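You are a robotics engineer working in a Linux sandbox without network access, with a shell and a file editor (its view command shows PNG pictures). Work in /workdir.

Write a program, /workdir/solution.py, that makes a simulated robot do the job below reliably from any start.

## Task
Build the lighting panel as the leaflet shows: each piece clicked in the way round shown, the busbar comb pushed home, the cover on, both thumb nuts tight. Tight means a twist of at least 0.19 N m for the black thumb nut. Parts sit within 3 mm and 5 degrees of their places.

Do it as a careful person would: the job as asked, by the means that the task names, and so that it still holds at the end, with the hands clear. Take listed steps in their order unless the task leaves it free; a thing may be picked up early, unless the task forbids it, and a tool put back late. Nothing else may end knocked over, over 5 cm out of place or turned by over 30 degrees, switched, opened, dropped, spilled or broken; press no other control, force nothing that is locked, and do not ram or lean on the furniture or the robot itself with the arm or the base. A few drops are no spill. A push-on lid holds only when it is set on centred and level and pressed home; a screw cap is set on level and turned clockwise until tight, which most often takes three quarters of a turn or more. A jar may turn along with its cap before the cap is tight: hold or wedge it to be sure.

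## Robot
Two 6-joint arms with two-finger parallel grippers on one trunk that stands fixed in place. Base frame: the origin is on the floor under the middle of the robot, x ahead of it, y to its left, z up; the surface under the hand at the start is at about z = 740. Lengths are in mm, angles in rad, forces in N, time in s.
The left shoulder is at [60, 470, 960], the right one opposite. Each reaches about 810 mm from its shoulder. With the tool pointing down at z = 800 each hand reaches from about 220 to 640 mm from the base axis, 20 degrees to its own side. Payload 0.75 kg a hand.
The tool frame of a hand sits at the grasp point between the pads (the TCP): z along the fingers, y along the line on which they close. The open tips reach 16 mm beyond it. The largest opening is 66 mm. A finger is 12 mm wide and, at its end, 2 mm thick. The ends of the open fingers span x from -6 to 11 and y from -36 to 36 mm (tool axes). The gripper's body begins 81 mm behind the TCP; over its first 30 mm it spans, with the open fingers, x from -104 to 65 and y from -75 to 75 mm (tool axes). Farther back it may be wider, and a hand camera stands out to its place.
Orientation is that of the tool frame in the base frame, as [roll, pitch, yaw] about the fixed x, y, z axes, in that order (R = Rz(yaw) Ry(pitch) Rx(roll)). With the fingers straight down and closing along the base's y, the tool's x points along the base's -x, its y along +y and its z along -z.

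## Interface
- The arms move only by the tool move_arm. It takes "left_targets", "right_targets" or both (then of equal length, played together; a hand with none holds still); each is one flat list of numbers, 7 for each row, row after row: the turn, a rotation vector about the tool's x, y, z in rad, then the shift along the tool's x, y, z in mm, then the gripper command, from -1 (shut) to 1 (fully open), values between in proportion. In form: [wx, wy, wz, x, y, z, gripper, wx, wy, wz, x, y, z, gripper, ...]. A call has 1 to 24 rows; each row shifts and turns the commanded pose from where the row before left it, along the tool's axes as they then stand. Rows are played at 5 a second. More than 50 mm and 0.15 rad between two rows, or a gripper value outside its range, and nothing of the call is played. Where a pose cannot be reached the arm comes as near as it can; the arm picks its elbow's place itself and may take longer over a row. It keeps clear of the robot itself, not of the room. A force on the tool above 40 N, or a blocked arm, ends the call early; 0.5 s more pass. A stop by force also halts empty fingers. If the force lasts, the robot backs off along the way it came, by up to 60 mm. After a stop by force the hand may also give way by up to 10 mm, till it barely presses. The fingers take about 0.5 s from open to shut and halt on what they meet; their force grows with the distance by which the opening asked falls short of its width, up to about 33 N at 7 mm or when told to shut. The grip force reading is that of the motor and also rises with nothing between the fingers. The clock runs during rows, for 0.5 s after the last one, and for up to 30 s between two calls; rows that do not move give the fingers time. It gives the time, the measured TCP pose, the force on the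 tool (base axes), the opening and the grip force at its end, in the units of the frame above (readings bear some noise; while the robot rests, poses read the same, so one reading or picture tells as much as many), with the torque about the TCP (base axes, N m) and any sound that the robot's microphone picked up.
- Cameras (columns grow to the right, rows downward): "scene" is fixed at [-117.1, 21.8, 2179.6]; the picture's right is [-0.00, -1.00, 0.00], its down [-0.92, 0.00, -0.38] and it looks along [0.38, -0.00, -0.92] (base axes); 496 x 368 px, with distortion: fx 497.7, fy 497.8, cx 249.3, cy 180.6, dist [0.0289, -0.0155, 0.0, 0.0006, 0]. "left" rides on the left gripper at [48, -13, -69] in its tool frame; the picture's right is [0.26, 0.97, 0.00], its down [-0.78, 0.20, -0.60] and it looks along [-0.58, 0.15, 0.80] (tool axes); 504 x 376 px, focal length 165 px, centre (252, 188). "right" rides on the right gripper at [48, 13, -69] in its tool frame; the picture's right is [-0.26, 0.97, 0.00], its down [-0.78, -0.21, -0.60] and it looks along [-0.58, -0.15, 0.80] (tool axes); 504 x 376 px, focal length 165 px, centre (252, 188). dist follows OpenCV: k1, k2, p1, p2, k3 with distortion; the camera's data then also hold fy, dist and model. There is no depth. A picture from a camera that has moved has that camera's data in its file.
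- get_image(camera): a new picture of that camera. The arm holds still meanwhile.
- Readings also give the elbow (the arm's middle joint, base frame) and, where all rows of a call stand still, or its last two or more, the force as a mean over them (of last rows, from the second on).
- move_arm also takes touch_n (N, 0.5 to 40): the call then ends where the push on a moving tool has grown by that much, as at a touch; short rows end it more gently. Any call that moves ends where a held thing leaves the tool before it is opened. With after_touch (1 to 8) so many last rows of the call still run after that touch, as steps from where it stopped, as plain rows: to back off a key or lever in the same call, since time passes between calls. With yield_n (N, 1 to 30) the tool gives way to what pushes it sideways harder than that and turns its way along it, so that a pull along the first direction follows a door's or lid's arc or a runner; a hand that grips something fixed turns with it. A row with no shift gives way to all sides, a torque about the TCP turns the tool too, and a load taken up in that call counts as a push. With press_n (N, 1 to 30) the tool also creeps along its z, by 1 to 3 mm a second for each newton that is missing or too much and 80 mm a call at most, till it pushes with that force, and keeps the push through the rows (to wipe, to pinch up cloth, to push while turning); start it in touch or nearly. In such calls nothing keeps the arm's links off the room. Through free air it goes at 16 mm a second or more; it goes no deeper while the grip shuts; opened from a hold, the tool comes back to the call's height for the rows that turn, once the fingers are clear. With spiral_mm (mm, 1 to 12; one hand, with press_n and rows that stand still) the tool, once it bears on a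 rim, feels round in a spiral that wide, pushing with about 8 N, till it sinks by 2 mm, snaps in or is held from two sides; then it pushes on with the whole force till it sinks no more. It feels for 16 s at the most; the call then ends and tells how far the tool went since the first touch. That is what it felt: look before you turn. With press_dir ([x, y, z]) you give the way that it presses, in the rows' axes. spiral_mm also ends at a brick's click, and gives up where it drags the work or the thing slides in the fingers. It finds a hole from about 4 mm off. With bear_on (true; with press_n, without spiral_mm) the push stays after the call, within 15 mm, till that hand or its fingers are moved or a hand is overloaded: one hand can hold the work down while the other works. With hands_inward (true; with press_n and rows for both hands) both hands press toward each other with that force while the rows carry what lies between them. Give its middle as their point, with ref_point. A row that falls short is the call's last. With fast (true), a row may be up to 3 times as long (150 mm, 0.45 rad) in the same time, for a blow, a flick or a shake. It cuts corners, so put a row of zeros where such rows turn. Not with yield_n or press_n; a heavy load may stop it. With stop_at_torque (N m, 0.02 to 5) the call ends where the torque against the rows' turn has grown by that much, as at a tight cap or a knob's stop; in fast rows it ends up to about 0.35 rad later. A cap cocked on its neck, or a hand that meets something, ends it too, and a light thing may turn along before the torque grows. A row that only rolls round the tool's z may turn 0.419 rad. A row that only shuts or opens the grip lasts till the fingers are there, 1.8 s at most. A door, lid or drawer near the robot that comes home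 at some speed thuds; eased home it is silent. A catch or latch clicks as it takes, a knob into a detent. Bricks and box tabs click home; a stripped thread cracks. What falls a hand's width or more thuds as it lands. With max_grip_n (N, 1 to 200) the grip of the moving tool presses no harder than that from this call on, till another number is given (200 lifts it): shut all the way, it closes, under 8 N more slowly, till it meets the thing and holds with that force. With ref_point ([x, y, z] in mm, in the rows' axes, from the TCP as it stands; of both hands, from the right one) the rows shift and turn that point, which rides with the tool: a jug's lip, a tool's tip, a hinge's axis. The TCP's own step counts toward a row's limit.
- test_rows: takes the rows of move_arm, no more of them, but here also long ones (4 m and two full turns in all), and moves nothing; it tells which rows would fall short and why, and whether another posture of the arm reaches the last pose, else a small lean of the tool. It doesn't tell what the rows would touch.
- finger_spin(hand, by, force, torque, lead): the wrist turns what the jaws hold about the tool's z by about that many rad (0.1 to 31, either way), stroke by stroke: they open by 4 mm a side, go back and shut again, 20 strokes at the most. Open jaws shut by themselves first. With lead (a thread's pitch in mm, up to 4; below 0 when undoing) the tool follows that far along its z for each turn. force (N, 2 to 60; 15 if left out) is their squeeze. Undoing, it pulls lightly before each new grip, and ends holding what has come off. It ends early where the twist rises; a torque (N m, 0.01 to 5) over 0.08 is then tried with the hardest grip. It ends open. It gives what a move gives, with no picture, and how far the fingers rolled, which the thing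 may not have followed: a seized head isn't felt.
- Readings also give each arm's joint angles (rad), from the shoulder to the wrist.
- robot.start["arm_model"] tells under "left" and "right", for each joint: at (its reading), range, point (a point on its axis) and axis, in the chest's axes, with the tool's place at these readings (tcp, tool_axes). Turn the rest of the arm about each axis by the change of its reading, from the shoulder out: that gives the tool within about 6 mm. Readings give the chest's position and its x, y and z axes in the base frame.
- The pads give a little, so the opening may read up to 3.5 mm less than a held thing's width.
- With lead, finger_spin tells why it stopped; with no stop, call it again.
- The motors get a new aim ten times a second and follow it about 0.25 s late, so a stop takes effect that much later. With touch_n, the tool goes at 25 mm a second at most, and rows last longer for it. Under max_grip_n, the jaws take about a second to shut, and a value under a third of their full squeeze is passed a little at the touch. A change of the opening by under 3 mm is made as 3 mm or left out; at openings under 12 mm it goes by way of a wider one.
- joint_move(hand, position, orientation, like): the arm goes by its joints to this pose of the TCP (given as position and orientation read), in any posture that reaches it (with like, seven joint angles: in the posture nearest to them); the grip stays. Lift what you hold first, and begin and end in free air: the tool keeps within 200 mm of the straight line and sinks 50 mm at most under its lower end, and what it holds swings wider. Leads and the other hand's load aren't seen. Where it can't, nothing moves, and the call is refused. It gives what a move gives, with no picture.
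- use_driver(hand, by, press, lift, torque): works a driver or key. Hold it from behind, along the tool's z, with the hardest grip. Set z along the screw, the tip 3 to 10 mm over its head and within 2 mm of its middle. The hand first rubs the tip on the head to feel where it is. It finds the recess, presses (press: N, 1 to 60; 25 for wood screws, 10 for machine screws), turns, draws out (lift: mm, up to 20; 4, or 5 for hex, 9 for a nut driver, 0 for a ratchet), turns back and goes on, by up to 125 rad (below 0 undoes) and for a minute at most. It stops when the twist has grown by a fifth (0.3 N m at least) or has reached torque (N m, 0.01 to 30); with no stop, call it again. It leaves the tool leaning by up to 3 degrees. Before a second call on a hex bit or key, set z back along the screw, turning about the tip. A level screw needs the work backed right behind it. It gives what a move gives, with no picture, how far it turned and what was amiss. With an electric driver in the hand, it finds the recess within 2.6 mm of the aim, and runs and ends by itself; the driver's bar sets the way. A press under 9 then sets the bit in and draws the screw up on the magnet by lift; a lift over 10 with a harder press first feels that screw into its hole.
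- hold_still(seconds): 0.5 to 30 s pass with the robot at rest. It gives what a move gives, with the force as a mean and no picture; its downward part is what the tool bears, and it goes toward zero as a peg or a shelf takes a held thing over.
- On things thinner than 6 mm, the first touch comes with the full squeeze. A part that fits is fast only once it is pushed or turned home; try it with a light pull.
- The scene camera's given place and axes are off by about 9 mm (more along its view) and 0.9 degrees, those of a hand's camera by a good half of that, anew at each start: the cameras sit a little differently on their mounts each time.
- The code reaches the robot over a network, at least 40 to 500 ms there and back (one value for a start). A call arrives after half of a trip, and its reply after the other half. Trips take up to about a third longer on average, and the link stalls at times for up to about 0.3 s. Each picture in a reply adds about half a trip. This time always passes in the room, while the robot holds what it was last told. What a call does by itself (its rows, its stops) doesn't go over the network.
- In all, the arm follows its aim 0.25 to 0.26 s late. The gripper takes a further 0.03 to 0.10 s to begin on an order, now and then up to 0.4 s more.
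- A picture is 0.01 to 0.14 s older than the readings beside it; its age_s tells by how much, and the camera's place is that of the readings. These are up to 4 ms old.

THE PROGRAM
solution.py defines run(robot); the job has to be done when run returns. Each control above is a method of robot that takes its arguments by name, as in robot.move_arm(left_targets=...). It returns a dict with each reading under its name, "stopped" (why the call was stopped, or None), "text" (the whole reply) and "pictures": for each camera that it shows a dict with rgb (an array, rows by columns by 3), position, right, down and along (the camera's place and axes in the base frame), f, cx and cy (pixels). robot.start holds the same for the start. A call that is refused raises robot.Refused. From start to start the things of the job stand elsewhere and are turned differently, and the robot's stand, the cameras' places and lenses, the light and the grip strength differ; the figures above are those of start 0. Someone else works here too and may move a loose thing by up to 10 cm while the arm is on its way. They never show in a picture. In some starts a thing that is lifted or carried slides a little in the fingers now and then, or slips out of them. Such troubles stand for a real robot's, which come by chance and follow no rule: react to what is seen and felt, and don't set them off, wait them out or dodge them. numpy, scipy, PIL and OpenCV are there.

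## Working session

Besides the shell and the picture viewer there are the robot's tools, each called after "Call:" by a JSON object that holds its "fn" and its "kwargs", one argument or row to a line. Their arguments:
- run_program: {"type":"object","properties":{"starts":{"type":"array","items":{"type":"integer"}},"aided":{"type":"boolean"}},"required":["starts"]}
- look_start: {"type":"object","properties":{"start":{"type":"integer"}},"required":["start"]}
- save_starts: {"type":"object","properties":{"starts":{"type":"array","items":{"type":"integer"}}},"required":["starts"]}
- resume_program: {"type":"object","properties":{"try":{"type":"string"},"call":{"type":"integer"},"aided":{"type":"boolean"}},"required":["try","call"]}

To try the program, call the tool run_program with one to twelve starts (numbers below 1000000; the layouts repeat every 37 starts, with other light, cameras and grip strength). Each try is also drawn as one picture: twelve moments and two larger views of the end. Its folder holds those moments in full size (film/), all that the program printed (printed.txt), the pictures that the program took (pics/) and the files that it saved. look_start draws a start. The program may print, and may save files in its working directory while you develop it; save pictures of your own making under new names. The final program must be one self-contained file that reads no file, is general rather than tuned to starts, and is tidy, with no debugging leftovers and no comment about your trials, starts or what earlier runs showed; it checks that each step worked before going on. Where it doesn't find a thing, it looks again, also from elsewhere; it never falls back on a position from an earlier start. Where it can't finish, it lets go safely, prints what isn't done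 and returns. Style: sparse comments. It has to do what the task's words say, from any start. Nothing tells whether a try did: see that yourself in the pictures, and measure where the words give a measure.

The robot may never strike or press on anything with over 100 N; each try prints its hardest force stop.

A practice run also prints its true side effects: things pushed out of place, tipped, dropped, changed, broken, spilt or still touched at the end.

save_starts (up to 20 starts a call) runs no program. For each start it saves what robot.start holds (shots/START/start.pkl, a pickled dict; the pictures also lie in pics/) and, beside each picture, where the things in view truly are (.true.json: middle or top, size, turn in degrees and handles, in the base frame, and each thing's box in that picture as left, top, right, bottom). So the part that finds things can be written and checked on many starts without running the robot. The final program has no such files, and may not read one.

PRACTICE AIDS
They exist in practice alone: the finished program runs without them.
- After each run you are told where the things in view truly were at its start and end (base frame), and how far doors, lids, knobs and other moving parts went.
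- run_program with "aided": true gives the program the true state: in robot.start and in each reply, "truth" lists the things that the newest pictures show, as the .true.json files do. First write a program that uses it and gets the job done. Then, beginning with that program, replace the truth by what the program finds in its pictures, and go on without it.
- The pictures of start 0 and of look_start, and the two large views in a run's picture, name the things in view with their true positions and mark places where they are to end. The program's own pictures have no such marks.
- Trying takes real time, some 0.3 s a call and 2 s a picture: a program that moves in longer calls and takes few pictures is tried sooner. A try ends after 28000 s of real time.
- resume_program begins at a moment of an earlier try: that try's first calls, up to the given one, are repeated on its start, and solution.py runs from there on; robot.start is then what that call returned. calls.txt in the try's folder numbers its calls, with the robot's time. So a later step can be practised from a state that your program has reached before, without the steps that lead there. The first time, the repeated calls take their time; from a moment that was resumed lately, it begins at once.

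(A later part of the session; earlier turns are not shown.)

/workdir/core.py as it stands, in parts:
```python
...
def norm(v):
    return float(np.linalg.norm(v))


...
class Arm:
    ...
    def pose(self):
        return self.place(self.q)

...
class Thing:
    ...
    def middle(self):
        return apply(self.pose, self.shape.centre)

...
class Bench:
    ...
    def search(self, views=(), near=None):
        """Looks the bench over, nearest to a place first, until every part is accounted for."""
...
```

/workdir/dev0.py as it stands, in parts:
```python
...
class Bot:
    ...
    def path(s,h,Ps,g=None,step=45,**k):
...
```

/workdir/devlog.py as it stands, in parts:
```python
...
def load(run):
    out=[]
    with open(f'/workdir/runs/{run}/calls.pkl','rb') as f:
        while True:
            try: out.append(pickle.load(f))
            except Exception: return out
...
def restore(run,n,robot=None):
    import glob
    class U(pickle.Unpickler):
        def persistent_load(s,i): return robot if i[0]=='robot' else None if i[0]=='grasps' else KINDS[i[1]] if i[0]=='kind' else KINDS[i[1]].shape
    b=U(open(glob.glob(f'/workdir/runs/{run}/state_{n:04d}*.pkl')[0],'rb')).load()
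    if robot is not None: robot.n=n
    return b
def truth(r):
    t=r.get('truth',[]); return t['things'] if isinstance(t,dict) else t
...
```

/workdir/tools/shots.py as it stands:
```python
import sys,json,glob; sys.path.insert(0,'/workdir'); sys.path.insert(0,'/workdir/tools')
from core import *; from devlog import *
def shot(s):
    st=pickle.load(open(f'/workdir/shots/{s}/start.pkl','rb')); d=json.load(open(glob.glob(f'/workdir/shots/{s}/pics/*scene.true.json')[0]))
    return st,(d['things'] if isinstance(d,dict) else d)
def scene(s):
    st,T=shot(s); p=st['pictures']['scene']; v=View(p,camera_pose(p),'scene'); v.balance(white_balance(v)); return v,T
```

```bash
cd /workdir && cat src/92_fit.py devlog.py
```

```text
# ---------------------------------------------------------------- fitting

FIRM = (8, 15, 20, 24, 28, 32)
SPOTS = np.mgrid[-3:3.1:0.5, -3:3.1:0.5].reshape(2, -1).T


class Seating:
    """Brings a held part into its seat. Offsets and misses are in the base's axes."""

    def __init__(self, hands, arm, seat, lean=np.zeros(3)):
        self.hands, self.bench, self.arm, self.seat, self.lean = hands, hands.bench, arm, seat, lean
        self.local, self.axes = inv(self.bench.survey.base) @ seat, self.bench.survey.base[:3, :3]

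    @property
    def foot(self):
        return self.arm.hold[:3, 3]

    @property
    def miss(self):
        t = gap(self.seat, self.arm.pose @ self.arm.hold)
        return np.r_[t[:3] @ self.axes, t[3:] @ self.axes / DEG]

    def tool(self, offset):
        return shifted(self.seat, self.axes @ offset) @ inv(self.arm.hold)

    def sight(self, view=None):
        """Measures the part and the seat in one picture."""
        bench = self.bench
        view = view or self.hands.inspect(self.arm)
        fit = Fit(view, bench.panel, bench.survey.base, bench.survey.doubt(view), bench.scenery()[1:])
        SHOW[-1][1].append((bench.panel, fit.pose))
        self.seat = fit.pose @ self.local
        say('   panel', fit.share, six(fit.twist), 'miss', self.miss)

    def arrive(self, way):
        """Follows the offsets of a way in, looking at each."""
        self.bench.park(self.bench.other(self.arm))
        self.sight(self.hands.carry(self.arm, shifted(self.seat, self.axes @ way[0])))
        for offset in way[1:]:
            self.hover(offset)
            self.sight()
        self.bench.heard = ''

    def hover(self, offset, within=(1.2, 1.2, 2.0)):
        M = self.tool(offset)
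        if np.abs(self.miss[3:]).max() > 0.6 or norm(self.miss[:3] - offset) > 14:
            self.arm.line(M)
        self.arm.settle(M, self.foot, np.abs(self.axes @ within), 4)
        say('   hover', np.array(offset), self.miss)

    def bear(self, force, offset, aside=0.8):
        push = self.axes @ (self.lean * aside - Z * force)
        self.arm.bear(self.tool(offset), self.foot, [push / 2, push])
        say('   bear', force, np.array(offset), self.miss, self.arm.force)

    def sink(self, spot):
        """Lowers the part until it rests on something."""
        for _ in range(6):
            goal = self.miss[2] - 5
            self.bear(1.5, (*spot, goal))
            if self.miss[2] > goal + 2:
                break

    def pecks(self, rim, window, tries=7):
        """Sets the part down at one spot after another; yields whether it has passed the height of the rim."""
        belief, trim = np.exp(-0.5 * (SPOTS ** 2).sum(1) / 1.1 ** 2), np.zeros(2)

        def passes(spots):
            return np.exp(-0.5 * (((spots[..., None, :] - SPOTS) / window) ** 4).sum(-1))

        for k in range(tries):
            spot = SPOTS[(passes(SPOTS) @ belief).argmax()]
            self.hover((*spot, rim + 3), (0.9, 0.8, 2.0))
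            self.arm.nudge(self.seat[:3, 3] + self.axes @ (*spot, rim - 2), self.foot)
            say('   nudged', self.miss)
            self.sink(spot + trim)
            yield self.miss[2] < rim - 2.6
            belief *= 1 - 0.9 * passes(self.miss[:2])
            trim = np.clip(trim + 0.5 * (spot - self.miss[:2]), -1.5, 1.5)
            self.arm.relax()
            if k % 2:
                self.hover((*spot, rim + 4))
                self.sight()

    def click(self):
        """Presses ever harder, and a little towards the neighbour, until the part snaps in."""
        for force in (2, *FIRM):
            if 'snap' not in self.bench.heard and (force > 2 or self.miss[0] * self.lean[0] < -0.7):
                self.bear(force, np.clip(self.miss[:3], (-1, -0.5, -20), (0, 0.5, 20)), 3 + 0.05 * force)
        return 'snap' in self.bench.heard

    def give_up(self, offset):
        self.arm.line(self.tool((*self.miss[:2], offset[2])))
        raise Trouble('the %s did not go in' % self.arm.load.kind.name)


def way_in(kind):
    if kind in (NEUTRAL, EARTH):
        return [(0, 0, 20), (0, 0, 9)]
    if kind is STOP:
        return [(4, 0, 75), (2.5, 0, 55), (1.5, 0, 10)]
    return [(7 if kind is BLANK else 12, 0, 20), (2.5, 0, 10)]


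COMB_SHELF = np.array([0, -61, 14])
SWEEP = 27 * DEG
LIMIT = [6]


class Fitter:
    """Does the job, step by step."""

    def __init__(self, robot):
        self.bench = Bench(robot)
        self.hands = Hands(self.bench)
        self.grasps = {}

    @property
    def step(self):
        return len(self.bench.fitted)

    def plan(self, kind, at, failures):
        bench = self.bench
        if bench.short(kind) > 0:
            bench.search(near=bench.lost)
        if not self.grasps.get(kind):
            self.grasps[kind] = Grasps(kind, bench.arms.values())
        things = [t for t in bench.loose if t.kind is kind]
        held = [t for t in things if any(arm.load is t for arm in bench.arms.values())]
        seat = bench.survey.base @ frame(p=COMB_SHELF if kind is COMB else at)
        plan = min((Plan(bench, thing, self.grasps[kind], seat, failures) for thing in held or things), key=lambda p: p.cost, default=None)
        if not plan or not plan.moves:
            raise Trouble('found no way to bring the %s' % kind.name)
        return plan

    def mount(self, thing):
        bench = self.bench
        bench.loose.remove(thing)
        if thing.kind is COVER:
            bench.lid = frame(p=STEPS[self.step][1])
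        else:
            bench.panel = bench.panel.plus(thing.shape, STEPS[self.step][1])
        bench.fitted.append(thing.kind)

    def clip(self, arm, thing, grasp, seat):
        kind, way, on_rail = thing.kind, way_in(thing.kind), thing.kind not in (NEUTRAL, EARTH)
        seating = Seating(self.hands, arm, seat, -X * on_rail)
        seating.arrive(way)
        for k, sunk in enumerate(seating.pecks(4.8, (3.0, 1.0) if on_rail else (0.9, 0.9))):
            if (sunk or k > 2) and seating.click() or (sunk and not on_rail):
                break
        else:
            seating.give_up(way[0])
        self.hands.release(arm, 9)
        for _ in range(2):
            if self.bench.heard.rfind('snap') <= self.bench.heard.rfind('pop'):
                top = kind.shape.bounds[1, 2]
                self.hands.press(seating.local[:3, 3] + ((0, 10, 68) if top > 60 else (0, 0, top)), -Z, attitudes((0, 12, 24)), 0, FIRM)
        if self.bench.heard.rfind('snap') <= self.bench.heard.rfind('pop'):
            raise Trouble('the %s did not click in' % kind.name)
        self.mount(thing)

    def comb(self, arm, thing, grasp, seat):
        seating = Seating(self.hands, arm, seat)
        seating.arrive([(0, 0, 45), (0, 0, 10)])
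        if not any(seating.pecks(5.0, (0.9, 3.0))):
            seating.give_up((0, 0, 45))
        self.hands.release(arm, 6)
        leans = [rot(X * a * DEG) @ rot(Z * s * np.pi / 2) @ DOWN for a in (25, 35, 45, 55) for s in BOTH]
        home = STEPS[self.step][1]
        arm = self.hands.press(COMB_SHELF + (0, -17, 6), Y, leans, 46, (8, 14, 20), home[1] - COMB_SHELF[1] + 3)
        miss = self.placed(arm, thing.kind, home)
        if miss is None or norm(miss[:3]) > 2:
            raise Trouble('the comb did not go home')
        self.mount(thing)

    def placed(self, arm, kind, at):
        """How far a part is seen to be from its place on the panel, in mm and degrees, or None."""
        bench = self.bench
        view, local, lid = bench.picture(arm), frame(p=at), bench.scenery(*bench.loose)[2:]
        base = Fit(view, bench.panel, bench.survey.base, bench.survey.doubt(view), [*lid, (kind.shape, bench.survey.base @ local)]).pose
        fit = Fit(view, kind.shape, base @ local, spread(2.5, 1.5), [*lid, (bench.panel, base)])
        SHOW.append((view, [(kind.shape, fit.pose), (bench.panel, base)]))
        say('   placed', fit.share, six(gap(local, inv(base) @ fit.pose)))
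        return six(gap(local, inv(base) @ fit.pose)) if fit.share > 0.35 else None

    def cover(self, arm, thing, grasp, seat):
        seating = Seating(self.hands, arm, seat)
        seating.arrive([(0, 0, 50), (0, 0, 36)])
        for sunk in seating.pecks(22.0, (0.8, 0.8)):
            if seating.miss[2] < 2.5:
                break
        else:
            seating.give_up((0, 0, 50))
        self.hands.release(arm, 9)
        self.placed(arm, COVER, STEPS[self.step][1])
        self.mount(thing)

    def nut(self, arm, thing, grasp, seat):
        seating = Seating(self.hands, arm, seat)
        seating.arrive([(0, 0, 36), (0, 0, 26)])
        self.thread(arm, seating)
        self.tighten(arm, shifted(arm.pose, Z * (1.5 - seating.miss[2])))
        self.hands.release(arm, 9)
        self.placed(arm, NUT, STEPS[self.step][1])
        self.mount(thing)

    def thread(self, arm, seating):
        """Sets the nut down and wriggles it until it drops over the stud."""
        for _ in seating.pecks(14.5, (0.8, 0.8), 24):
            for by in (0.4, -0.8, 0.4) * int(seating.miss[2] > 12):
                arm.roll(by)
                say('   wriggle', seating.miss)
            if seating.miss[2] < 12 and norm(seating.miss[:2]) < 3.5:
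                seating.sink(seating.miss[:2])
                if seating.miss[2] < 8.5:
                    return
        seating.give_up((0, 0, 36))

    def tighten(self, arm, M):
        """Turns the nut in strokes short enough to pass the modules, until two of them have met a firm twist."""
        start, twists, firm = M @ frame(rot(Z * -SWEEP)), [0.06] * 5, 0
        first = (arm.solve(start) - arm.offset)[5]
        arm.load = None
        for stroke in range(80):
            arm.jaws(33, rest=1)
            arm.roll(first - arm.read[5], 0.35)
            if stroke % 8 == 0:
                arm.bear(start, TIP, [np.zeros(3)])
            arm.jaws(0, rest=0)
            if not 20 < arm.width < 28:
                raise Trouble('the nut is not on its stud')
            while (left := first + 2 * SWEEP - arm.read[5]) > 0.06 and arm.width > 20:
                beyond = np.array(twists) - np.median(twists)
                twists.append(arm.roll(min(left, 0.07 if beyond[-1] > 0.1 else 0.32)))
                if twists[-1] - np.median(twists) > (0.26 if (beyond > 0.1).sum() < 25 else 0.22):
                    firm += 1
                    break
            say('   stroke', stroke, np.array(twists[-3:]) * 100, arm.width, gap(M, arm.pose, TIP)[:3])
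            if firm > 1:
                return
        raise Trouble('the nut did not get tight')

    def recover(self):
        for arm in self.bench.arms.values():
            if arm.emptied:
                self.bench.forget(arm.load)
                arm.load = None
            if arm.adrift:
                arm.push(Z * 30)

    def advance(self):
        """Does the next step."""
        step, failures = self.step, []
        kind, at = STEPS[step]
        acts = {'take': self.hands.take, 'set': self.hands.lay, 'pass': self.hands.receive,
                'fit': {COMB: self.comb, COVER: self.cover, NUT: self.nut}.get(kind, self.clip)}
        for attempt in range(16):
            plan = self.plan(kind, at, failures)
            what, arm, k, pose = plan.moves[0]
            grasp = plan.grasps.pose[k], plan.grasps.width[k], plan.grasps.opening[k]
            say(' ', ' '.join(w + a.hand[0].upper() for w, a, _, _ in plan.moves), k, 'cost', plan.cost, 'call', self.bench.robot.n,
                'tilt', np.arccos(min(1, -(pose @ grasp[0])[2, 2])) / DEG, 'room', float(arm.room(pose @ grasp[0])))
            try:
                acts[what](arm, plan.thing, grasp, pose)
            except Trouble as trouble:
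                say('TROUBLE', trouble, self.bench.robot.n)
                failures += [(what, arm, grasp[0])] * (not isinstance(trouble, Changed))
                self.recover()
                if len(failures) >= LIMIT[0]:
                    break
            if self.step > step:
                return
        raise Trouble('the %s could not be fitted' % kind.name)

    def put_down(self, arm):
        """Leaves what the arm holds on the bench."""
        thing = arm.load
        plan = Plan(self.bench, thing, self.grasps[thing.kind], self.bench.survey.base)
        plan.stage()
        for s in np.argsort(plan.staged[:, plan.holder, -1])[:3]:
            with contextlib.suppress(Trouble):
                return self.hands.lay(arm, thing, None, plan.spots[s])
            self.recover()
            if not arm.load:
                return
        with contextlib.suppress(Trouble):
            arm.push(-Z * (arm.pose[2, 3] - TABLE), touch_n=8)
        self.hands.release(arm)

    def leave(self):
        """Lets go of everything and takes the hands away."""
        for arm in self.bench.arms.values():
            for _ in range(2):
                try:
                    self.recover()
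                    if arm.load:
                        self.put_down(arm)
                    self.bench.park(arm)
                    break
                except (Trouble, self.bench.robot.Refused) as trouble:
                    print('The %s hand was not cleared: %s.' % (arm.hand, trouble))


def run(robot):
    fitter = Fitter(robot)
    try:
        fitter.bench.take_stock()
        while fitter.step < len(STEPS):
            fitter.advance()
        print('The panel is built.')
    except (Trouble, robot.Refused) as trouble:
        print('Gave up: %s. Not fitted: %s.' % (trouble, ', '.join(kind.name for kind, _ in STEPS[fitter.step:])))
    finally:
        fitter.leave()
import sys, pickle, time, traceback, os, numpy as np, cv2
import core
np.set_printoptions(precision=2,suppress=True,linewidth=170)
class Logged:
    def __init__(s,robot,budget=500):
        s._r=robot; s.start=robot.start; s.Refused=robot.Refused; s.f=open('calls.pkl','wb'); pickle.dump(('start',{},robot.start),s.f); s.n=0; s.last=robot.start; s.budget=budget
    def __getattr__(s,name):
        if name.startswith('__'): raise AttributeError(name)
        def call(**k):
            s.budget-=1
            if s.budget<0: raise SystemError('budget')
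            r=getattr(s._r,name)(**k); s.n+=1; s.last=r; pickle.dump((name,k,r),s.f); s.f.flush(); return r
        return call
    def __reduce__(s): return (type(None),())
def load(run):
    out=[]
    with open(f'/workdir/runs/{run}/calls.pkl','rb') as f:
        while True:
            try: out.append(pickle.load(f))
            except Exception: return out
KINDS={k.name:k for k,_ in core.STEPS}
class P(pickle.Pickler):
    def persistent_id(s,o):
        if isinstance(o,Logged): return ('robot',)
        if isinstance(o,core.Grasps): return ('grasps',o.kind.name)
        if isinstance(o,core.Kind): return ('kind',o.name)
        if isinstance(o,core.Shape):
            for k in KINDS.values():
                if k.shape is o: return ('shape',k.name)
def save(b,tag=''):
    with open(f'state_{b.robot.n:04d}{tag}.pkl','wb') as f: P(f).dump(b)
def fitter(robot,run=None,n=0):
    F=core.Fitter.__new__(core.Fitter)
    if run is None: F.__init__(robot); return F
    b=F.bench=restore(run,n,robot); F.hands=core.Hands(b); F.grasps={}
    if not b.used: b.open_up(); b.lost=None
    b.panel=core.BASE
    b.lid=None
    for k,at in core.STEPS[:F.step]:
        if k is core.COVER: b.lid=core.frame(p=at)
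        else: b.panel=b.panel.plus(k.shape,at)
    return F
def dump_views(first=0):
    os.makedirs('views',exist_ok=True)
    for i,(v,t) in enumerate(core.SHOW): cv2.imwrite('views/%03d.jpg'%(first+i),draw(v,t,2),[1,85])
    n=first+len(core.SHOW); core.SHOW.clear(); return n
class Tee:
    """full log to a file, short lines to stdout"""
    def __init__(s): s.o=sys.stdout; s.f=open('log.txt','w'); s.buf=''; sys.stdout=s
    def write(s,t):
        s.f.write(t); s.f.flush(); s.buf+=t
        while '\n' in s.buf:
            l,s.buf=s.buf.split('\n',1)
            if not l.startswith(' '): s.o.write(l[:200]+'\n')
    def flush(s): pass
def restore(run,n,robot=None):
    import glob
    class U(pickle.Unpickler):
        def persistent_load(s,i): return robot if i[0]=='robot' else None if i[0]=='grasps' else KINDS[i[1]] if i[0]=='kind' else KINDS[i[1]].shape
    b=U(open(glob.glob(f'/workdir/runs/{run}/state_{n:04d}*.pkl')[0],'rb')).load()
    if robot is not None: robot.n=n
    return b
def truth(r):
    t=r.get('truth',[]); return t['things'] if isinstance(t,dict) else t
def sounds(r):
    return [l for l in r['text'].split('\n') if not l.startswith(('left','right','chest','time_s','truth'))]
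def draw(view,things,s=2,flip=True):
    im=cv2.resize(np.clip(view.rgb,0,255).astype(np.uint8)[:,:,::-1],None,fx=s,fy=s,interpolation=cv2.INTER_CUBIC)
    for i,(sh,pose) in enumerate(things):
        e=core.Edges(view,sh,pose,things[:i]+things[i+1:])
        if not len(e.px): continue
        e.scan(3); r,w=e.match(np.zeros(6),0.9)
        for p,k in zip(e.px,w/e.weight): cv2.circle(im,tuple(np.rint((p+.5)*s-.5).astype(int).tolist()),0 if s<2 else 1,(0,255,0) if k>0.3 else (0,0,255),-1)
    return im[::-1,::-1].copy() if flip and view.hand!='scene' else im
def tile(ims,cols,fn='/workdir/v/a.png'):
    ims=list(ims); h=max(i.shape[0] for i in ims); w=max(i.shape[1] for i in ims)
    ims=[np.pad(i,((0,h-i.shape[0]),(0,w-i.shape[1]),(0,0))) for i in ims]
    while len(ims)%cols: ims.append(ims[0]*0)
    cv2.imwrite(fn,np.vstack([np.hstack(ims[k:k+cols]) for k in range(0,len(ims),cols)]))
def compare(b,T):
    """things vs truth, after removing the common shift"""
    T=[t for t in T if t['name'] in KINDS]; out=[]; d=[]
    for t in T:
        c=np.array(t['centre']); th=min(b.loose,key=lambda x:np.linalg.norm(x.middle-c),default=None); d.append((t,th,th.middle-c))
    m=np.median([x[2] for x in d],axis=0); bad=[]
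    for t,th,e in d:
        if np.linalg.norm(e-m)>9 or th.kind.name!=t['name']: bad.append((t['name'],th.kind.name,(e-m).round()))
    return f'{len(b.loose)} things, shift {m}, bad {bad}'
```

```bash
cd /workdir && for s in 3 7 9 10; do echo "=== $s"; ls runs/042_start$s | tr '\n' ' '; echo; grep -n -v '^    ' runs/042_start$s/log.txt | cut -c1-260 | tail -14; done
```

```text
=== 3
calls.pkl calls.txt film film.png log.txt pics printed.txt solution.py state_0033.pkl state_0086_1.pkl state_0159_2.pkl state_0215_3.pkl state_0271_4.pkl state_0294_5.pkl state_0314_6.pkl state_0342_7.pkl state_0369_8.pkl state_0396_9.pkl views 
196:   bear 15 [ 0.   0.4 -0.2] [ 0.1  0.5 -0.3 -0.3 -0.1  0.1] [ 0.  -6.  19.4]
197:   bear 20 [ 0.   0.5 -0.3] [ 0.5  0.3 -1.2 -0.4 -0.3  0.1] [ 2.9 -4.4 26.4]
198: == step 9 grey time switch call 396 view 57 cpu 85
199:FAILED Traceback (most recent call last):
200:. File "solution.py", line 12, in run
201:.   F.advance(); save(F.bench,'_%d'%F.step); nv=dump_views(nv)
202:.   ~~~~~~~~~^^
203:. File "/workdir/core.py", line 2079, in advance
204:.   plan = self.plan(kind, at, failures)
205:. File "/workdir/core.py", line 1953, in plan
206:.   raise Trouble('found no way to bring the %s' % kind.name)
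207:core.Trouble: found no way to bring the grey time switch
208:
209:step 9 call 396 cpu 86 wall 673 MB 453
=== 7
calls.pkl calls.txt film film.png log.txt pics printed.txt solution.py state_0050.pkl state_0112_1.pkl state_0149_2.pkl views 
52:   bear 15 [ 0.   0.1 -0.4] [ 0.5  0.1 -0.6 -0.  -0.1 -0. ] [ 3.4  4.  14.7]
53:   bear 20 [ 0.   0.1 -0.6] [-0.1  0.3 -1.6  0.2  0.2  0. ] [ 8.7  7.7 19.3]
54: == step 2 red main switch call 149 view 14 cpu 76
55:FAILED Traceback (most recent call last):
56:. File "solution.py", line 12, in run
57:.   F.advance(); save(F.bench,'_%d'%F.step); nv=dump_views(nv)
58:.   ~~~~~~~~~^^
59:. File "/workdir/core.py", line 2079, in advance
60:.   plan = self.plan(kind, at, failures)
61:. File "/workdir/core.py", line 1953, in plan
62:.   raise Trouble('found no way to bring the %s' % kind.name)
63:core.Trouble: found no way to bring the red main switch
64:
65:step 2 call 149 cpu 76 wall 416 MB 449
=== 9
calls.pkl calls.txt film film.png log.txt pics printed.txt solution.py state_0128.pkl state_0187_1.pkl state_0230_2.pkl state_0258_3.pkl views 
70:   bear 15 [-0.  -0.2 -0.8] [ 0.  -0.2 -1.   0.1  0.  -0. ] [ 4.1  2.7 15.9]
71:   bear 20 [ 0.  -0.2 -1. ] [-0.   0.2 -1.8 -0.   0.1  0.1] [ 7.7  5.8 19.5]
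72: == step 3 black earth leakage trip call 258 view 18 cpu 176
73:FAILED Traceback (most recent call last):
74:. File "solution.py", line 12, in run
75:.   F.advance(); save(F.bench,'_%d'%F.step); nv=dump_views(nv)
76:.   ~~~~~~~~~^^
77:. File "/workdir/core.py", line 2079, in advance
78:.   plan = self.plan(kind, at, failures)
79:. File "/workdir/core.py", line 1953, in plan
80:.   raise Trouble('found no way to bring the %s' % kind.name)
81:core.Trouble: found no way to bring the black earth leakage trip
82:
83:step 3 call 258 cpu 177 wall 744 MB 449
=== 10
calls.pkl calls.txt film film.png log.txt pics printed.txt solution.py state_0140.pkl state_0198_1.pkl state_0254_2.pkl state_0321_3.pkl state_0393_4.pkl views 
124:   forget green breaker [ 375.3 -251.2  778.3]
125:  takeR passL setL takeL fitL 216 cost 16.99 call 408 tilt 30.95 room 10.76
126:TROUBLE the green breaker is not as it was 410
127:FAILED Traceback (most recent call last):
128:. File "solution.py", line 12, in run
129:.   F.advance(); save(F.bench,'_%d'%F.step); nv=dump_views(nv)
130:.   ~~~~~~~~~^^
131:. File "/workdir/core.py", line 2079, in advance
132:.   plan = self.plan(kind, at, failures)
133:. File "/workdir/core.py", line 1953, in plan
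134:.   raise Trouble('found no way to bring the %s' % kind.name)
135:core.Trouble: found no way to bring the green breaker
136:
137:step 4 call 410 cpu 259 wall 944 MB 453
```

```bash
cd /workdir && cat tools/plan2.py tools/plan3.py tools/calls.py tools/pv.py tools/z1.py; ls shots/3; python3 -c "
import json
t=json.load(open('shots/3/pics/000_scene.true.json')) 
t=t['things'] if isinstance(t,dict) else t
print(t[3])"
```

```text
from shots import *
from multiprocessing import Pool
import collections
GR={}
def layout(s):
    st,T=shot(s); b=restore('023_start0',105); b.lid=None; b.floor=TABLE
    for a in b.arms.values(): a.offset=np.zeros(6); a.root=a.shoulder
    v,_=scene(s); B=find_base(v); B=(B.pose if B else None)
    S=[]
    for h in ('left','right'):
        p=st['pictures'][h]; v=View(p,camera_pose(p),h); hide_fingers(v,usual_mount(1 if h=='left' else -1),66); v.balance(white_balance(v)); f=find_base(v)
        if f: S.append((v,f.pose))
    if B is None: B=S[0][1]
    b.leaflet=find_leaflet(S); b.survey.x[18:]=B[0,3],B[1,3],-np.pi/2; b.loose=[]
    for t in T:
        if t['name'] not in KINDS: continue
        k=KINDS[t['name']]; R=rot(Z*t['yaw']*DEG)
        if t['tilt']: R=R@(rot(X*np.pi/2)@np.eye(3) if k in(NEUTRAL,EARTH) else np.array([[0,0,1],[0,-1,0],[1,0,0.]]))
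        b.loose.append(Thing(k,k.resting(R,np.array(t['centre']))))
    b.used=np.vstack([apply(p,sh.corners)[:,:2] for sh,p in b.scenery() if sh is not LEAFLET]).tolist()
    return b
def job(s):
    b=layout(s); out=[]; t0=time.time()
    for kind,at in STEPS:
        g=GR[kind]=GR.get(kind) or Grasps(kind,b.arms.values())
        p=min([Plan(b,th,g,b.survey.base@frame(p=at if kind is not COMB else (0,-60,14))) for th in b.loose if th.kind is kind],key=lambda p:p.cost); m=p.moves; th=p.thing
        if m:
            M=m[-1][3]@g.pose[m[-1][2]]; a=m[-1][1]; t=gap(th.pose,m[0][3])
            out.append(('~%.0f/%.0f'%(abs(t[5])/DEG,norm(t[3:5])/DEG) if kind is not NUT and norm(t)>.01 else '')+''.join(w[0].upper() if a.side>0 else w[0] for w,a,_,_ in m)+'%.0f'%(np.arccos(min(1,-M[2,2]))/DEG)+('!' if a.room(M)<12 else ''))
        else: out.append('NONE%d(%d%d)'%(len(out),np.isfinite(p.first.min()),np.isfinite(p.seated.min())))
        b.loose.remove(th); b.fitted.append(kind)
        if kind is COVER: b.lid=frame(p=at)
        else: b.panel=b.panel.plus(kind.shape,at)
    print(s,b.survey.x[18:20].round().astype(int),' '.join(o for o in out if ALL or 'NONE' in o or '~' in o or len(o)>9),'%.0fs'%(time.time()-t0),flush=True)
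ALL=len(sys.argv)>1
if __name__=='__main__':
    with Pool(2) as p: p.map(job,list(map(int,sys.argv[1:])) or range(37),1)
from plan2 import *
def top(b,th,s,i):
    im=np.full((300,300,3),255,np.uint8); c=th.middle
    for sh,p in b.scenery():
        h=cv2.convexHull(np.int32(150-(apply(p,sh.corners)-c)[:,1::-1]*.8)); cv2.polylines(im,[h],1,(0,0,255) if p is th.pose else (0,0,0))
    for a in b.arms.values(): cv2.line(im,(150,150),tuple(np.int32(150-unit(a.root-c)[1::-1]*60).tolist()),(0,180,0))
    cv2.putText(im,f'{s}:{i} {th.kind.name[-12:]}',(3,14),0,.5,(255,0,0)); return im
ims=[]
for a in sys.argv[1:]:
    s,i=map(int,a.split(':')); b=layout(s)
    for kind,at in STEPS[:i]:
        th=min([t for t in b.loose if t.kind is kind],key=lambda t:min(norm(a.root-t.middle) for a in b.arms.values())); b.loose.remove(th); b.panel=b.panel.plus(kind.shape,at)
    kind=STEPS[i][0]; g=GR[kind]=GR.get(kind) or Grasps(kind)
    for th in [t for t in b.loose if t.kind is kind]:
        arm=min(b.arms.values(),key=lambda a:norm(a.root-th.middle)); d=th.middle-arm.root
        P=[th.pose@t for t in (kind.turns if kind is NUT else [np.eye(4)])]
        M=np.concatenate([p@g.pose for p in P]); pts=np.concatenate([apply(p,g.hand) for p in P]); tab=clearance(pts,BERTH,[]); al=clearance(pts,BERTH,b.scenery(th)); e=np.isfinite(effort(arm,M)); r=arm.room(M)
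        print(a,kind.name[-8:],th.middle[:2].round(),'dist %.0f'%norm(d[:2]),(np.arccos(np.abs(th.pose[:3,:3].T@unit(d*[1,1,0])))/DEG).round(),'table',(tab>.9).sum(),'free',(al>.9).sum(),'reach&table',(e&(tab>.9)).sum(),'room %.0f'%r[tab>.9].max(),'clear %.1f'%al[e].max(initial=-99),'maxtilt %.0f'%(np.arccos(-M[tab>.9,2,2].max())/DEG))
        ims.append(top(b,th,s,i))
tile(ims,6)
import sys; sys.path.insert(0,'/workdir')
from devlog import *
L=load(sys.argv[1]); off=int(sys.argv[2]); a,b=(int(sys.argv[3]),int(sys.argv[4])) if len(sys.argv)>3 else (0,9999)
for i,(n,k,r) in enumerate(L):
    if not a<=i+off<=b: continue
    h='left' if 'left_targets' in k or k.get('hand')=='left' or k.get('camera')=='left' else 'right'
    rows=len(k.get(h+'_targets',[]))//7
    print(i+off,n[:6],h[0],rows,'t%.0f'%r.get('time_s',0),np.round(r.get(h+'_position',[0]),1),'F',np.round(r.get(h+'_ft_force',[0])),'w',r.get(h+'_width'),r.get('stopped') or '',' '.join(s for s in sounds(r) if s.strip() and not s.startswith(('picture','age')))[:200])
import sys; sys.path.insert(0,'/workdir')
from devlog import *
# pv.py RUN OFFSET scale x0 y0 x1 y1 cols call... : raw pictures (rotated 180) taken at or after these calls
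run,off,s=sys.argv[1],int(sys.argv[2]),float(sys.argv[3]); x0,y0,x1,y1,cols=map(int,sys.argv[4:9]); L=load(run); ims=[]
for c in map(int,sys.argv[9:]):
    i=next(i for i in range(c-off,len(L)) if L[i][0]=='get_image'); cam=L[i][1]['camera']; im=np.asarray(L[i][2]['pictures'][cam]['rgb'])[:,:,::-1]
    im=cv2.resize((im if cam=='scene' else im[::-1,::-1])[y0:y1,x0:x1],None,fx=s,fy=s,interpolation=cv2.INTER_CUBIC); cv2.putText(im,str(i+off),(5,15),0,.5,(0,255,0)); ims.append(im)
tile(ims,cols)
import sys; sys.path.insert(0,'/workdir')
from devlog import *
from core import *
def wire(view,things,s=4,box=None):
    im=cv2.resize(np.clip(view.rgb,0,255).astype(np.uint8)[:,:,::-1],None,fx=s,fy=s,interpolation=cv2.INTER_CUBIC)
    for i,(sh,pose) in enumerate(things):
        e=Edges(view,sh,pose,things[:i]+things[i+1:])
        for p in e.px: cv2.circle(im,tuple(np.rint((p+.5)*s-.5).astype(int).tolist()),1,(0,255,0) if i==0 else (0,0,255),-1)
    if box is not None: im=im[box[1]*s:box[3]*s,box[0]*s:box[2]*s]
    return im[::-1,::-1].copy()
if __name__=='__main__':
    L=load('024_start0'); b=restore('024_start0',147); arm=b.arms['left']; th=arm.load
    v=b.picture(arm,L[-1][2]['pictures']['left'])
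    p0=twisted(th.pose,-np.r_[-1.5,-3.1,-5.4,2.7*DEG,-.1*DEG,-.9*DEG],th.middle)
    tile([wire(v,[(th.shape,p)],4,(200,30,330,250)) for p in (p0,th.pose)]+[wire(v,[],4,(200,30,330,250))],3)
pics
start.pkl
{'name': 'green earth bar', 'centre': [707.0, 422.0, 748.0], 'size': [90.0, 16.0, 26.0], 'yaw': -88.0, 'tilt': 90, 'foot_top_z': [740.0, 756.0], 'box': [155, 83, 183, 93]}
```

```bash
cd /workdir && cat > tools/st.py <<'E'
import sys; sys.path.insert(0,'/workdir')
from devlog import *
from core import *
import glob
# st.py RUN [call] : things believed vs truth at start
run=sys.argv[1]; fs=sorted(glob.glob(f'runs/{run}/state_*.pkl')); n=int(sys.argv[2]) if len(sys.argv)>2 else int(fs[-1].split('state_')[1][:4])
b=restore(run,n); L=load(run); T={}
for i,(nm,k,r) in enumerate(L[:n+1]):
    for t in truth(r): T[t['name']]=t
print('base',b.survey.x[18:].round(2))
for t in b.loose:
    o=min((x for x in T.values() if 'centre' in x),key=lambda x:norm(np.array(x['centre'])-t.middle))
    print('%-26s'%t.kind.name,t.middle.round(),'up',t.pose[2,:3].round(),'g%.1f'%t.grain,'m%.2f'%t.merit,t.votes.round(),'|',o['name'],(np.array(o['centre'])-t.middle).round(),o.get('tilt'))
E
for s in 3 7 9; do echo == $s; python3 tools/st.py 042_start$s; done
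```

```text
== 3
base [425.89 127.08  -1.57]
black end stop             [325. -67. 745.] up [ 1.  0. -0.] g1.2 m0.21 [4499.] | black end stop [-2. -4.  0.] 90
black thumb nut            [ 440. -250.  749.] up [0. 0. 1.] g1.0 m0.25 [974.] | black thumb nut [ 93. 148.  -1.] 0
black thumb nut            [536. -99. 749.] up [-0. -0.  1.] g1.1 m0.26 [2506.] | black thumb nut [-3. -3. -1.] 0
white panel cover          [410. 542. 766.] up [-0. -0.  1.] g0.7 m0.16 [27413. 24874.] | white panel cover [ 1. -1.  0.] 0
black earth leakage trip   [606. -16. 758.] up [ 1. -0. -0.] g1.5 m0.22 [1389. 1371. 1429. 1396. 1403. 1403.] | grey time switch [-3. -2.  0.] 90
busbar comb                [263.  45. 748.] up [ 0. -0.  1.] g1.4 m0.30 [ 326. -372.] | busbar comb [-2. -2. -0.] 0
white blanking piece       [ 711. -279.  749.] up [ 1. -0.  0.] g2.4 m0.25 [584.] | white blanking piece [-4. -5.  0.] 90
== 7
base [424.86  20.03  -1.58]
white panel cover          [386. 423. 766.] up [0. 0. 1.] g1.3 m0.26 [34929. 32021.] | white panel cover [-5.  6.  0.] 0
white blanking piece       [ 494. -378.  749.] up [ 1. -0. -0.] g1.7 m0.08 [3852.] | white blanking piece [4. 4. 0.] 90
grey time switch           [ 331. -183.  758.] up [ 1. -0. -0.] g1.4 m0.20 [9569. 9602. 9710. 9617. 9749. 9730.] | grey time switch [3. 5. 0.] 90
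busbar comb                [275.  90. 748.] up [ 0. -0.  1.] g1.0 m0.12 [ 1065. -1337.] | busbar comb [-1.  4. -0.] 0
black thumb nut            [ 284. -419.  749.] up [-0. -0.  1.] g1.9 m0.36 [106.] | black thumb nut [ 3.  3. -1.] 0
green breaker              [ 543. -202.  778.] up [0. 0. 1.] g1.7 m0.23 [2768. 2331. 2470. 2300. 2467. 2298.] | green breaker [ 1.  5. -0.] 0
black end stop             [583. -65. 745.] up [1. 0. 0.] g1.8 m0.26 [2301.] | black end stop [0. 6. 0.] 90
grey time switch           [ 695. -466.  758.] up [ 1.  0. -0.] g1.3 m0.20 [2873. 2847. 2878. 2848. 2886. 2886.] | red main switch [6. 3. 0.] 90
black earth leakage trip   [ 665. -275.  758.] up [ 1.  0. -0.] g1.9 m0.12 [1309. 1226. 1393. 1300. 1357. 1346.] | black earth leakage trip [4. 6. 0.] 90
black thumb nut            [ 598. -434.  749.] up [-0.  0.  1.] g1.6 m0.29 [134.] | red main switch [103. -29.   9.] 90
green breaker              [ 312. -311.  778.] up [ 0. -0.  1.] g1.3 m0.24 [1397.  995. 1150.  930. 1147.  929.] | yellow breaker [ 88. -69.  -0.] 0
blue breaker               [ 480. -289.  778.] up [-0.  0.  1.] g2.1 m0.16 [405. 330. 405. 331. 479. 341.] | blue breaker [ 4.  6. -0.] 0
yellow breaker             [ 397. -385.  778.] up [ 0. -0.  1.] g1.5 m0.24 [1627. 1383. 1904. 1440. 1626. 1383.] | yellow breaker [ 3.  5. -0.] 0
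blue breaker               [ 299. -264.  778.] up [ 0. -0.  1.] g1.3 m0.31 [466. 314. 465. 314. 641. 372.] | grey time switch [ 35.  86. -20.] 90
== 9
base [421.81  26.11  -1.57]
grey time switch           [ 371. -451.  758.] up [-1. -0.  0.] g1.1 m0.06 [12206. 12154. 12206. 12280. 12320. 12315.] | black earth leakage trip [-0. -1.  0.] 90
white blanking piece       [ 494. -490.  749.] up [ 1. -0. -0.] g1.1 m0.27 [3736.] | white blanking piece [ 1. -2.  0.] 90
green breaker              [ 342. -311.  778.] up [0. 0. 1.] g1.1 m0.20 [3844. 2774. 3267. 2632. 3263. 2629.] | yellow breaker [ 95. -54.  -0.] 0
black thumb nut            [ 528. -248.  749.] up [-0.  0.  1.] g0.9 m0.22 [993.] | black thumb nut [57. 36. -1.] 0
grey time switch           [582.  61. 758.] up [1. 0. 0.] g1.2 m0.14 [5694. 5634. 6190. 6087. 6550. 6384.] | grey time switch [ 4. -1.  0.] 90
black end stop             [ 592. -114.  745.] up [ 1. -0. -0.] g1.2 m0.28 [2721.] | black end stop [ 2. -3.  0.] 90
black thumb nut            [ 583. -210.  749.] up [-0.  0.  1.] g0.9 m0.29 [1642.] | black thumb nut [ 2. -2. -1.] 0
blue breaker               [ 323. -254.  778.] up [-0. -0.  1.] g0.8 m0.17 [2367. 1681. 2365. 1681. 3263. 2093.] | green breaker [118.  32.  -0.] 0
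busbar comb                [274.  28. 748.] up [-0. -0.  1.] g0.8 m0.22 [ 1501. -1509.] | busbar comb [ 4. -1. -0.] 0
green breaker              [ 439. -220.  778.] up [ 0. -0.  1.] g1.1 m0.18 [2249. 1534. 1831. 1415. 1827. 1413.] | green breaker [ 2. -2. -0.] 0
blue breaker               [ 545. -323.  778.] up [-0. -0.  1.] g1.1 m0.15 [1389. 1029. 1388. 1029. 1804. 1160.] | blue breaker [ 1. -3. -0.] 0
yellow breaker             [ 435. -364.  778.] up [0. 0. 1.] g1.0 m0.15 [1577. 1146. 2065. 1293. 1576. 1146.] | yellow breaker [ 2. -1. -0.] 0
```

```bash
cd /workdir && sed -n 74,126p runs/042_start10/log.txt | grep -v 'bear\|hover\|nudged' | cut -c1-200; python3 tools/st.py 042_start10 321; grep -n 'stopped\|heard' runs/042_start10/calls.txt | head
```

```text
   in [-2.   0.2 -1.1  0.2  0.5 -0.1] width 44.4 45.0
   held 0.28 0.27 [-0.2 -0.2 -0.   1.   0.3 -0.1] 44.4 7575.33
  fitL 258 cost 0.02 call 302 tilt 0.81 room 79.04
   held 0.42 0.42 [ 0.  -0.  -0.   0.3 -0.  -0.2] 44.4 9246.89
   panel 0.52 [-0.2 -0.1  0.3  0.1 -0.2 -0. ] miss [12.8 -2.4 18.7 -0.1  0.2 -0.2]
   held 0.41 0.41 [ 0. -0. -0.  0. -0.  0.] 44.4 11011.58
   panel 0.5 [ 0.1 -0.3  0.4  0.1  0.  -0.1] miss [ 2.6 -0.4  9.7 -0.5  0.6 -0.8]
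 == step 3 black earth leakage trip call 321 view 26 cpu 207
  takeR setR takeL fitL 20 cost 7.23 call 321 tilt 40.0 room 29.04
   look 0.64 0.43 1.0 [-0.7 -0.4 -1.  -0.1 -0.1 -0. ] 367.66
   in [ 1.1 -0.4  0.2 -0.1 -0.1 -0.4] width 44.4 45.0
   held 0.59 0.59 [ 0.7 -0.1  0.4  0.1 -0.4  0.4] 44.4 1263.45
  setR takeL fitL 258 cost 6.52 call 331 tilt 50.34 room 64.45
   held 0.21 0.32 [  0.6   4.   -0.8 -10.8  -0.8   1.5] 44.4 2850.9
TROUBLE no room to set the black earth leakage trip down 334
  setR takeL setL takeL fitL 258 cost 8.98 call 334 tilt 28.85 room 46.55
   held 0.29 0.49 [-1.8  1.4  8.5 -8.7 -6.  -1.4] 44.4 3774.08
   down 3 [-2.4 10.  -0.8  1.4 -0.9  0.8] [1.6 4.1 9.8]
  takeL setL takeL fitL 20 cost 5.21 call 343 tilt 40.0 room 19.2
   look 0.54 0.41 1.0 [-2.1 -0.9 -0.8 -0.3 -0.1 -0.3] 4146.7
   in [ 0.9  0.4  0.4  0.2 -0.1 -0.1] width 44.4 45.0
   held 0.49 0.49 [ 0.3 -0.5 -0.1 -0.4 -0.2 -0.4] 44.4 4826.8
  setL takeL fitL 258 cost 4.31 call 353 tilt 50.6 room 65.22
   held 0.42 0.42 [-0.   0.1  0.6 -0.5  0.2 -0.1] 44.4 6397.71
   down 3 [-2.9 -1.2 -1.  -0.4  0.   0.4] [6.1 1.2 4.8]
  takeL fitL 40 cost 0.18 call 362 tilt 0.0 room 45.92
   look 0.48 0.35 1.0 [ 0.1 -0.4 -0.6 -0.2  0.   0.1] 7226.65
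   in [ 0.1 -0.2 -0.4  0.2  0.6 -0.2] width 44.4 45.0
   held 0.29 0.29 [-0.3 -0.6 -0.1 -1.1  0.1  0.4] 44.4 8661.36
  fitL 258 cost 0.13 call 373 tilt 1.46 room 62.74
   held 0.44 0.44 [-0.  -0.7  0.1 -1.6 -0.1 -0.4] 44.4 10037.44
   panel 0.51 [-0.3 -0.3  0.3 -0.2 -0.  -0.2] miss [15.5 -3.1 17.9 -0.1 -1.3 -0.1]
   held 0.55 0.55 [ 0.   0.3 -0.1  0.6  0.   0.3] 44.4 11368.26
   panel 0.49 [-0.1 -0.1  0.1 -0.2  0.1 -0.1] miss [-0.7 -1.1  6.3  0.2  0.6  0.2]
 == step 4 green breaker call 393 view 37 cpu 232
   forget green breaker [ 375.3 -251.2  778.3]
  takeR passL setL takeL fitL 216 cost 16.99 call 408 tilt 30.95 room 10.76
TROUBLE the green breaker is not as it was 410
base [474.64  70.69  -1.57]
white panel cover          [413. 405. 766.] up [-0.  0.  1.] g0.7 m0.20 [65362. 58669.] | white panel cover [-2.  5.  0.] 0
busbar comb                [326.  38. 748.] up [0. 0. 1.] g1.1 m0.21 [ 2568. -1836.] | busbar comb [ 0.  4. -0.] 0
white blanking piece       [ 443. -431.  749.] up [ 1.  0. -0.] g1.2 m0.34 [3357.] | white blanking piece [2. 3. 0.] 90
black end stop             [ 344. -337.  745.] up [ 1. -0. -0.] g1.0 m0.25 [1677.] | black end stop [0. 3. 0.] 90
black thumb nut            [ 310. -416.  749.] up [0. 0. 1.] g0.9 m0.32 [629.] | black end stop [34. 82. -4.] 90
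blue breaker               [ 484. -237.  778.] up [-0. -0.  1.] g1.1 m0.24 [7821. 6886. 7817. 6891. 8840. 7127.] | blue breaker [ 0.  3. -0.] 0
grey time switch           [ 662. -129.  758.] up [ 1. -0.  0.] g1.0 m0.23 [10287. 10109. 10352. 10277. 10395. 10295.] | grey time switch [0. 5. 0.] 90
black thumb nut            [ 582. -237.  749.] up [-0. -0.  1.] g1.1 m0.32 [1204.] | black thumb nut [ 0.  3. -1.] 0
black earth leakage trip   [ 666. -296.  758.] up [ 1.  0. -0.] g1.7 m0.16 [2443. 2247. 2607. 2375. 2517. 2460.] | black earth leakage trip [0. 3. 0.] 90
green breaker              [ 375. -249.  778.] up [ 0. -0.  1.] g1.1 m0.16 [2560. 1807. 2070. 1691. 2066. 1688.] | black end stop [-31. -85. -33.] 90
yellow breaker             [ 464. -321.  778.] up [-0. -0.  1.] g0.9 m0.11 [1440.  996. 1970. 1211. 1438.  995.] | yellow breaker [ 0.  3. -0.] 0
```

```bash
cd /workdir && cat runs/042_start1/log.txt | grep -v 'bear\|hover\|nudged' | cut -c1-200 | tail -42; python3 tools/calls.py 042_start1 0 196 226 | cut -c1-220
```

```text
   held 0.55 0.57 [-0.1 -0.1 -0.4  0.3  0.3 -0.3] 25.1 inf
   in [ 1.5  0.6  1.2  0.2 -0.4  0.4] width 25.1 26.0
   held 0.54 0.54 [-0.2  2.5 -1.9  0.1  1.8 -0.5] 25.1 inf
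  passL fitL 141 cost 5.27 call 144 tilt 50.3 room 57.45
   held 0.38 0.39 [-0.3 -0.1  0.3  0.6 -1.2  0.4] 25.1 inf
   in [-0.2 -0.4  0.3  0.  -0.2 -0.2] width 15.0 16.0
   held 0.44 0.45 [ 0.4 -2.2  0.4  0.7 -0.2 -0.3] 15.0 inf
  fitL 384 cost 0.39 call 157 tilt 10.64 room 38.62
   held 0.49 0.5 [-0.3  0.7 -3.1  0.7  1.2 -0. ] 15.0 inf
   panel 0.5 [ 0.7  0.  -0.3  0.2  0.2  0.1] miss [-1.7 -2.5 17.4 -1.1  0.5 -0.1]
   held 0.52 0.53 [-0.  -0.   0.1 -0.1 -0.   0. ] 15.0 inf
   panel 0.45 [0.7 0.2 0.2 0.2 0.3 0.1] miss [ 0.2  0.6  9.  -0.6  0.5 -0.1]
 == step 2 red main switch call 173 view 16 cpu 115
  takeR passL setL takeL fitL 216 cost 9.65 call 173 tilt 15.0 room 73.91
   look 0.81 0.76 0.99 [-0.7  0.9 -0.8  0.   0.2 -0.2] 268.57
   in [-0.   0.1  0.3 -0.4  0.2  0.1] width 43.4 44.0
   held 0.68 0.68 [-0.2  0.4 -0.1 -0.3  0.4  0.3] 43.4 955.7
  passL setL takeL fitL 155 cost 7.97 call 183 tilt 48.86 room 56.35
   held 0.49 0.49 [ 0.1  0.   0.  -0.2 -0.   0. ] 43.4 1521.35
   in [-0.4  0.6 -1.  -0.1  0.1 -0.2] width 35.1 35.8
   held 0.47 0.47 [-0.8 -1.1 -1.1  0.  -1.   0.2] 35.1 3075.28
  setL takeL fitL 258 cost 3.39 call 195 tilt 28.97 room 84.72
   held 0.31 0.31 [ 0.1 -0.5 -0.3 -0.8  0.1  0.6] 35.1 5708.98
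   down 5 [ 0.4  0.7 -2.3  0.2  0.4 -0.1] [-6.8  0.7  3.9]
  takeL fitL 40 cost 0.02 call 205 tilt 0.0 room 89.03
   look 0.49 0.45 1.0 [-0.2  0.7 -1.9  0.1  0.3 -0.5] 7123.92
   in [ 0.1  0.4  0.2  0.1 -0.   0. ] width 44.4 45.0
TROUBLE the left arm was stopped: stopped in row 5 (left hand): the held thing left the tool; the commanded pose is now the measured one 212
   forget red main switch [564.2 476.4 803.5]
   forget black end stop [574.3  97.1 744.8]
FAILED ~~~~^^^^^^^^^^^
. File "/workdir/core.py", line 1292, in travel
.   arm.follow(way)
.   ~~~~~~~~~~^^^^^
. File "/workdir/core.py", line 836, in follow
.   self.play(self.commanded(aims), **options)
.   ~~~~~~~~~^^^^^^^^^^^^^^^^^^^^^^^^^^^^^^^^^
. File "/workdir/core.py", line 811, in play
.   raise Trouble('the %s arm was stopped: %s' % (self.hand, why))
core.Trouble: the left arm was stopped: stopped in row 5 (left hand): the held thing left the tool; the commanded pose is now the measured one

step 2 call 225 cpu 151 wall 675 MB 454
196 move_a l 24 t527 [565.2 475.4 801.1] F [-0. -0.  1.] w 35.1  
197 move_a l 3 t528 [565.1 475.4 800.8] F [1. 1. 1.] w 35.1  
198 get_im l 0 t0 [0] F [0] w None  taken
199 move_a l 7 t531 [563.9 476.1 781.6] F [ 1. -0.  2.] w 35.1  
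200 move_a l 4 t532 [562.9 475.9 776.5] F [2. 0. 0.] w 35.1  
201 move_a l 4 t534 [562.3 475.9 774.8] F [-6.  2.  2.] w 35.1  
202 move_a l 4 t535 [564.2 475.8 774.8] F [-7.  1.  4.] w 35.1  
203 move_a l 2 t536 [563.8 475.8 775. ] F [-2.  0. -2.] w 35.1  
204 move_a l 2 t537 [564.4 476.  775.2] F [ 1. -0. -0.] w 49.1  
205 move_a l 8 t540 [563.3 455.5 810.4] F [ 0.  0. -3.] w 49.1  
206 move_a l 22 t545 [570.3 475.5 849.8] F [0. 0. 1.] w 65.9  
207 get_im l 0 t0 [0] F [0] w None  taken
208 move_a l 8 t547 [571.  476.1 820.9] F [ 1. -0.  1.] w 58.9  
209 move_a l 4 t549 [571.  475.9 816.4] F [ 1. -0.  1.] w 58.9  
210 move_a l 5 t550 [571.  475.9 801.9] F [1. 0. 2.] w 58.9  
211 move_a l 2 t552 [570.9 475.8 801.5] F [ 2. -0.  6.] w 44.4  
212 move_a l 7 t553 [570.3 475.3 829. ] F [ 2. -1.  0.] w 10.4 stopped in row 5 (left hand): the held thing left the tool; the commanded pose is now the measured one stopped in row 5 (left hand): the held thing left the 
213 move_a l 7 t555 [565.6 475.2 846. ] F [-0.  1. -5.] w 10.4  
214 joint_ l 0 t556 [565.8 475.2 846.2] F [ 0.  0. -2.] w 10.4  
215 move_a l 9 t558 [580.9 489.6 942.5] F [ 1. -0. -4.] w 10.4  
216 get_im l 0 t0 [0] F [0] w None  taken
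217 move_a l 9 t567 [492.3 453.7 937.9] F [ 6.  0. -2.] w 10.4  
218 get_im l 0 t0 [0] F [0] w None  taken
219 move_a l 11 t577 [669.9 491.4 937.7] F [-9. -2. -3.] w 10.4  
220 get_im l 0 t0 [0] F [0] w None  taken
221 move_a l 14 t587 [398.3 382.3 919.3] F [ 5. -0. -2.] w 10.4  
222 get_im l 0 t0 [0] F [0] w None  taken
223 move_a l 14 t597 [475.7 109.2 937.7] F [-5.  4. -2.] w 10.4  
224 get_im l 0 t0 [0] F [0] w None  taken
225 move_a l 11 t606 [384.1  77.1 941.2] F [-3.  4. -2.] w 0.0 stopped in row 5 (left hand): the held thing left the tool; the commanded pose is now the measured one heard: thud stopped in row 5 (left hand): the held thi
```

```bash
cd /workdir && for s in 1 2 3 4 6 7 9 10; do echo "== $s takes $(grep -c '^   in ' runs/042_start$s/log.txt)"; python3 tools/calls.py 042_start$s 0 | grep 'stopped\|thud\|crack\|pop' | cut -c1-130; grep '^   held' runs/042_start$s/log.txt | python3 -c "
import sys,re
for l in sys.stdin:
    v=list(map(float,re.search(r'\[(.*)\]',l).group(1).split()))
    if max(map(abs,v[:3]))>4 or max(map(abs,v[3:]))>4: print(l.rstrip()[:100])"; done
```

```text
== 1 takes 9
212 move_a l 7 t553 [570.3 475.3 829. ] F [ 2. -1.  0.] w 10.4 stopped in row 5 (left hand): the held thing left the tool; the com
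225 move_a l 11 t606 [384.1  77.1 941.2] F [-3.  4. -2.] w 0.0 stopped in row 5 (left hand): the held thing left the tool; the com
== 2 takes 28
   held 0.52 0.46 0.56 0.57 [-0.3  0.2 -5.3  4.8  6.8  3.4] 25.7 inf
   held 0.54 0.54 [ 0.1 -0.  -4.9  0.3 -0.2  0.2] 44.2 1687.67
== 3 takes 18
   held 0.42 0.61 0.62 0.62 [ 3.7 -4.6 -5.7 -4.2  6.5  1.9] 25.7 inf
== 4 takes 5
128 move_a l 24 t511 [704.5 350.9 897.9] F [-0.  1. -2.] w 0.0 stopped in row 5 (left hand): the held thing left the tool; the com
183 move_a l 24 t698 [700.9 359.4 900.7] F [7. 0. 1.] w 0.0 stopped in row 5 (left hand): the held thing left the tool; the comman
== 6 takes 12
148 move_a l 19 t602 [542.8 292.7 820.1] F [ 1. -0. -0.] w 0.0 stopped in row 5 (left hand): the held thing left the tool; the com
   held 0.61 0.61 [-0.1 -0.  -5.6 -2.5  0.7 -0.1] 44.4 11326.08
== 7 takes 5
   held 0.56 0.56 0.57 0.6 [-0.7 -1.2 -0.7 -1.6  5.5 -1.2] 25.2 inf
   held 0.6 0.65 [-1.   2.   0.5 -0.   4.7 -0.4] 25.5 inf
== 9 takes 6
   held 0.43 0.47 [ 0.7  5.3 -0.1 -0.9 -1.2  0.5] 25.1 inf
   held 0.47 0.53 [-1.5 -4.8  2.   1.   0.1 -0.7] 14.9 inf
== 10 takes 12
   held 0.21 0.32 [  0.6   4.   -0.8 -10.8  -0.8   1.5] 44.4 2850.9
   held 0.29 0.49 [-1.8  1.4  8.5 -8.7 -6.  -1.4] 44.4 3774.08
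```

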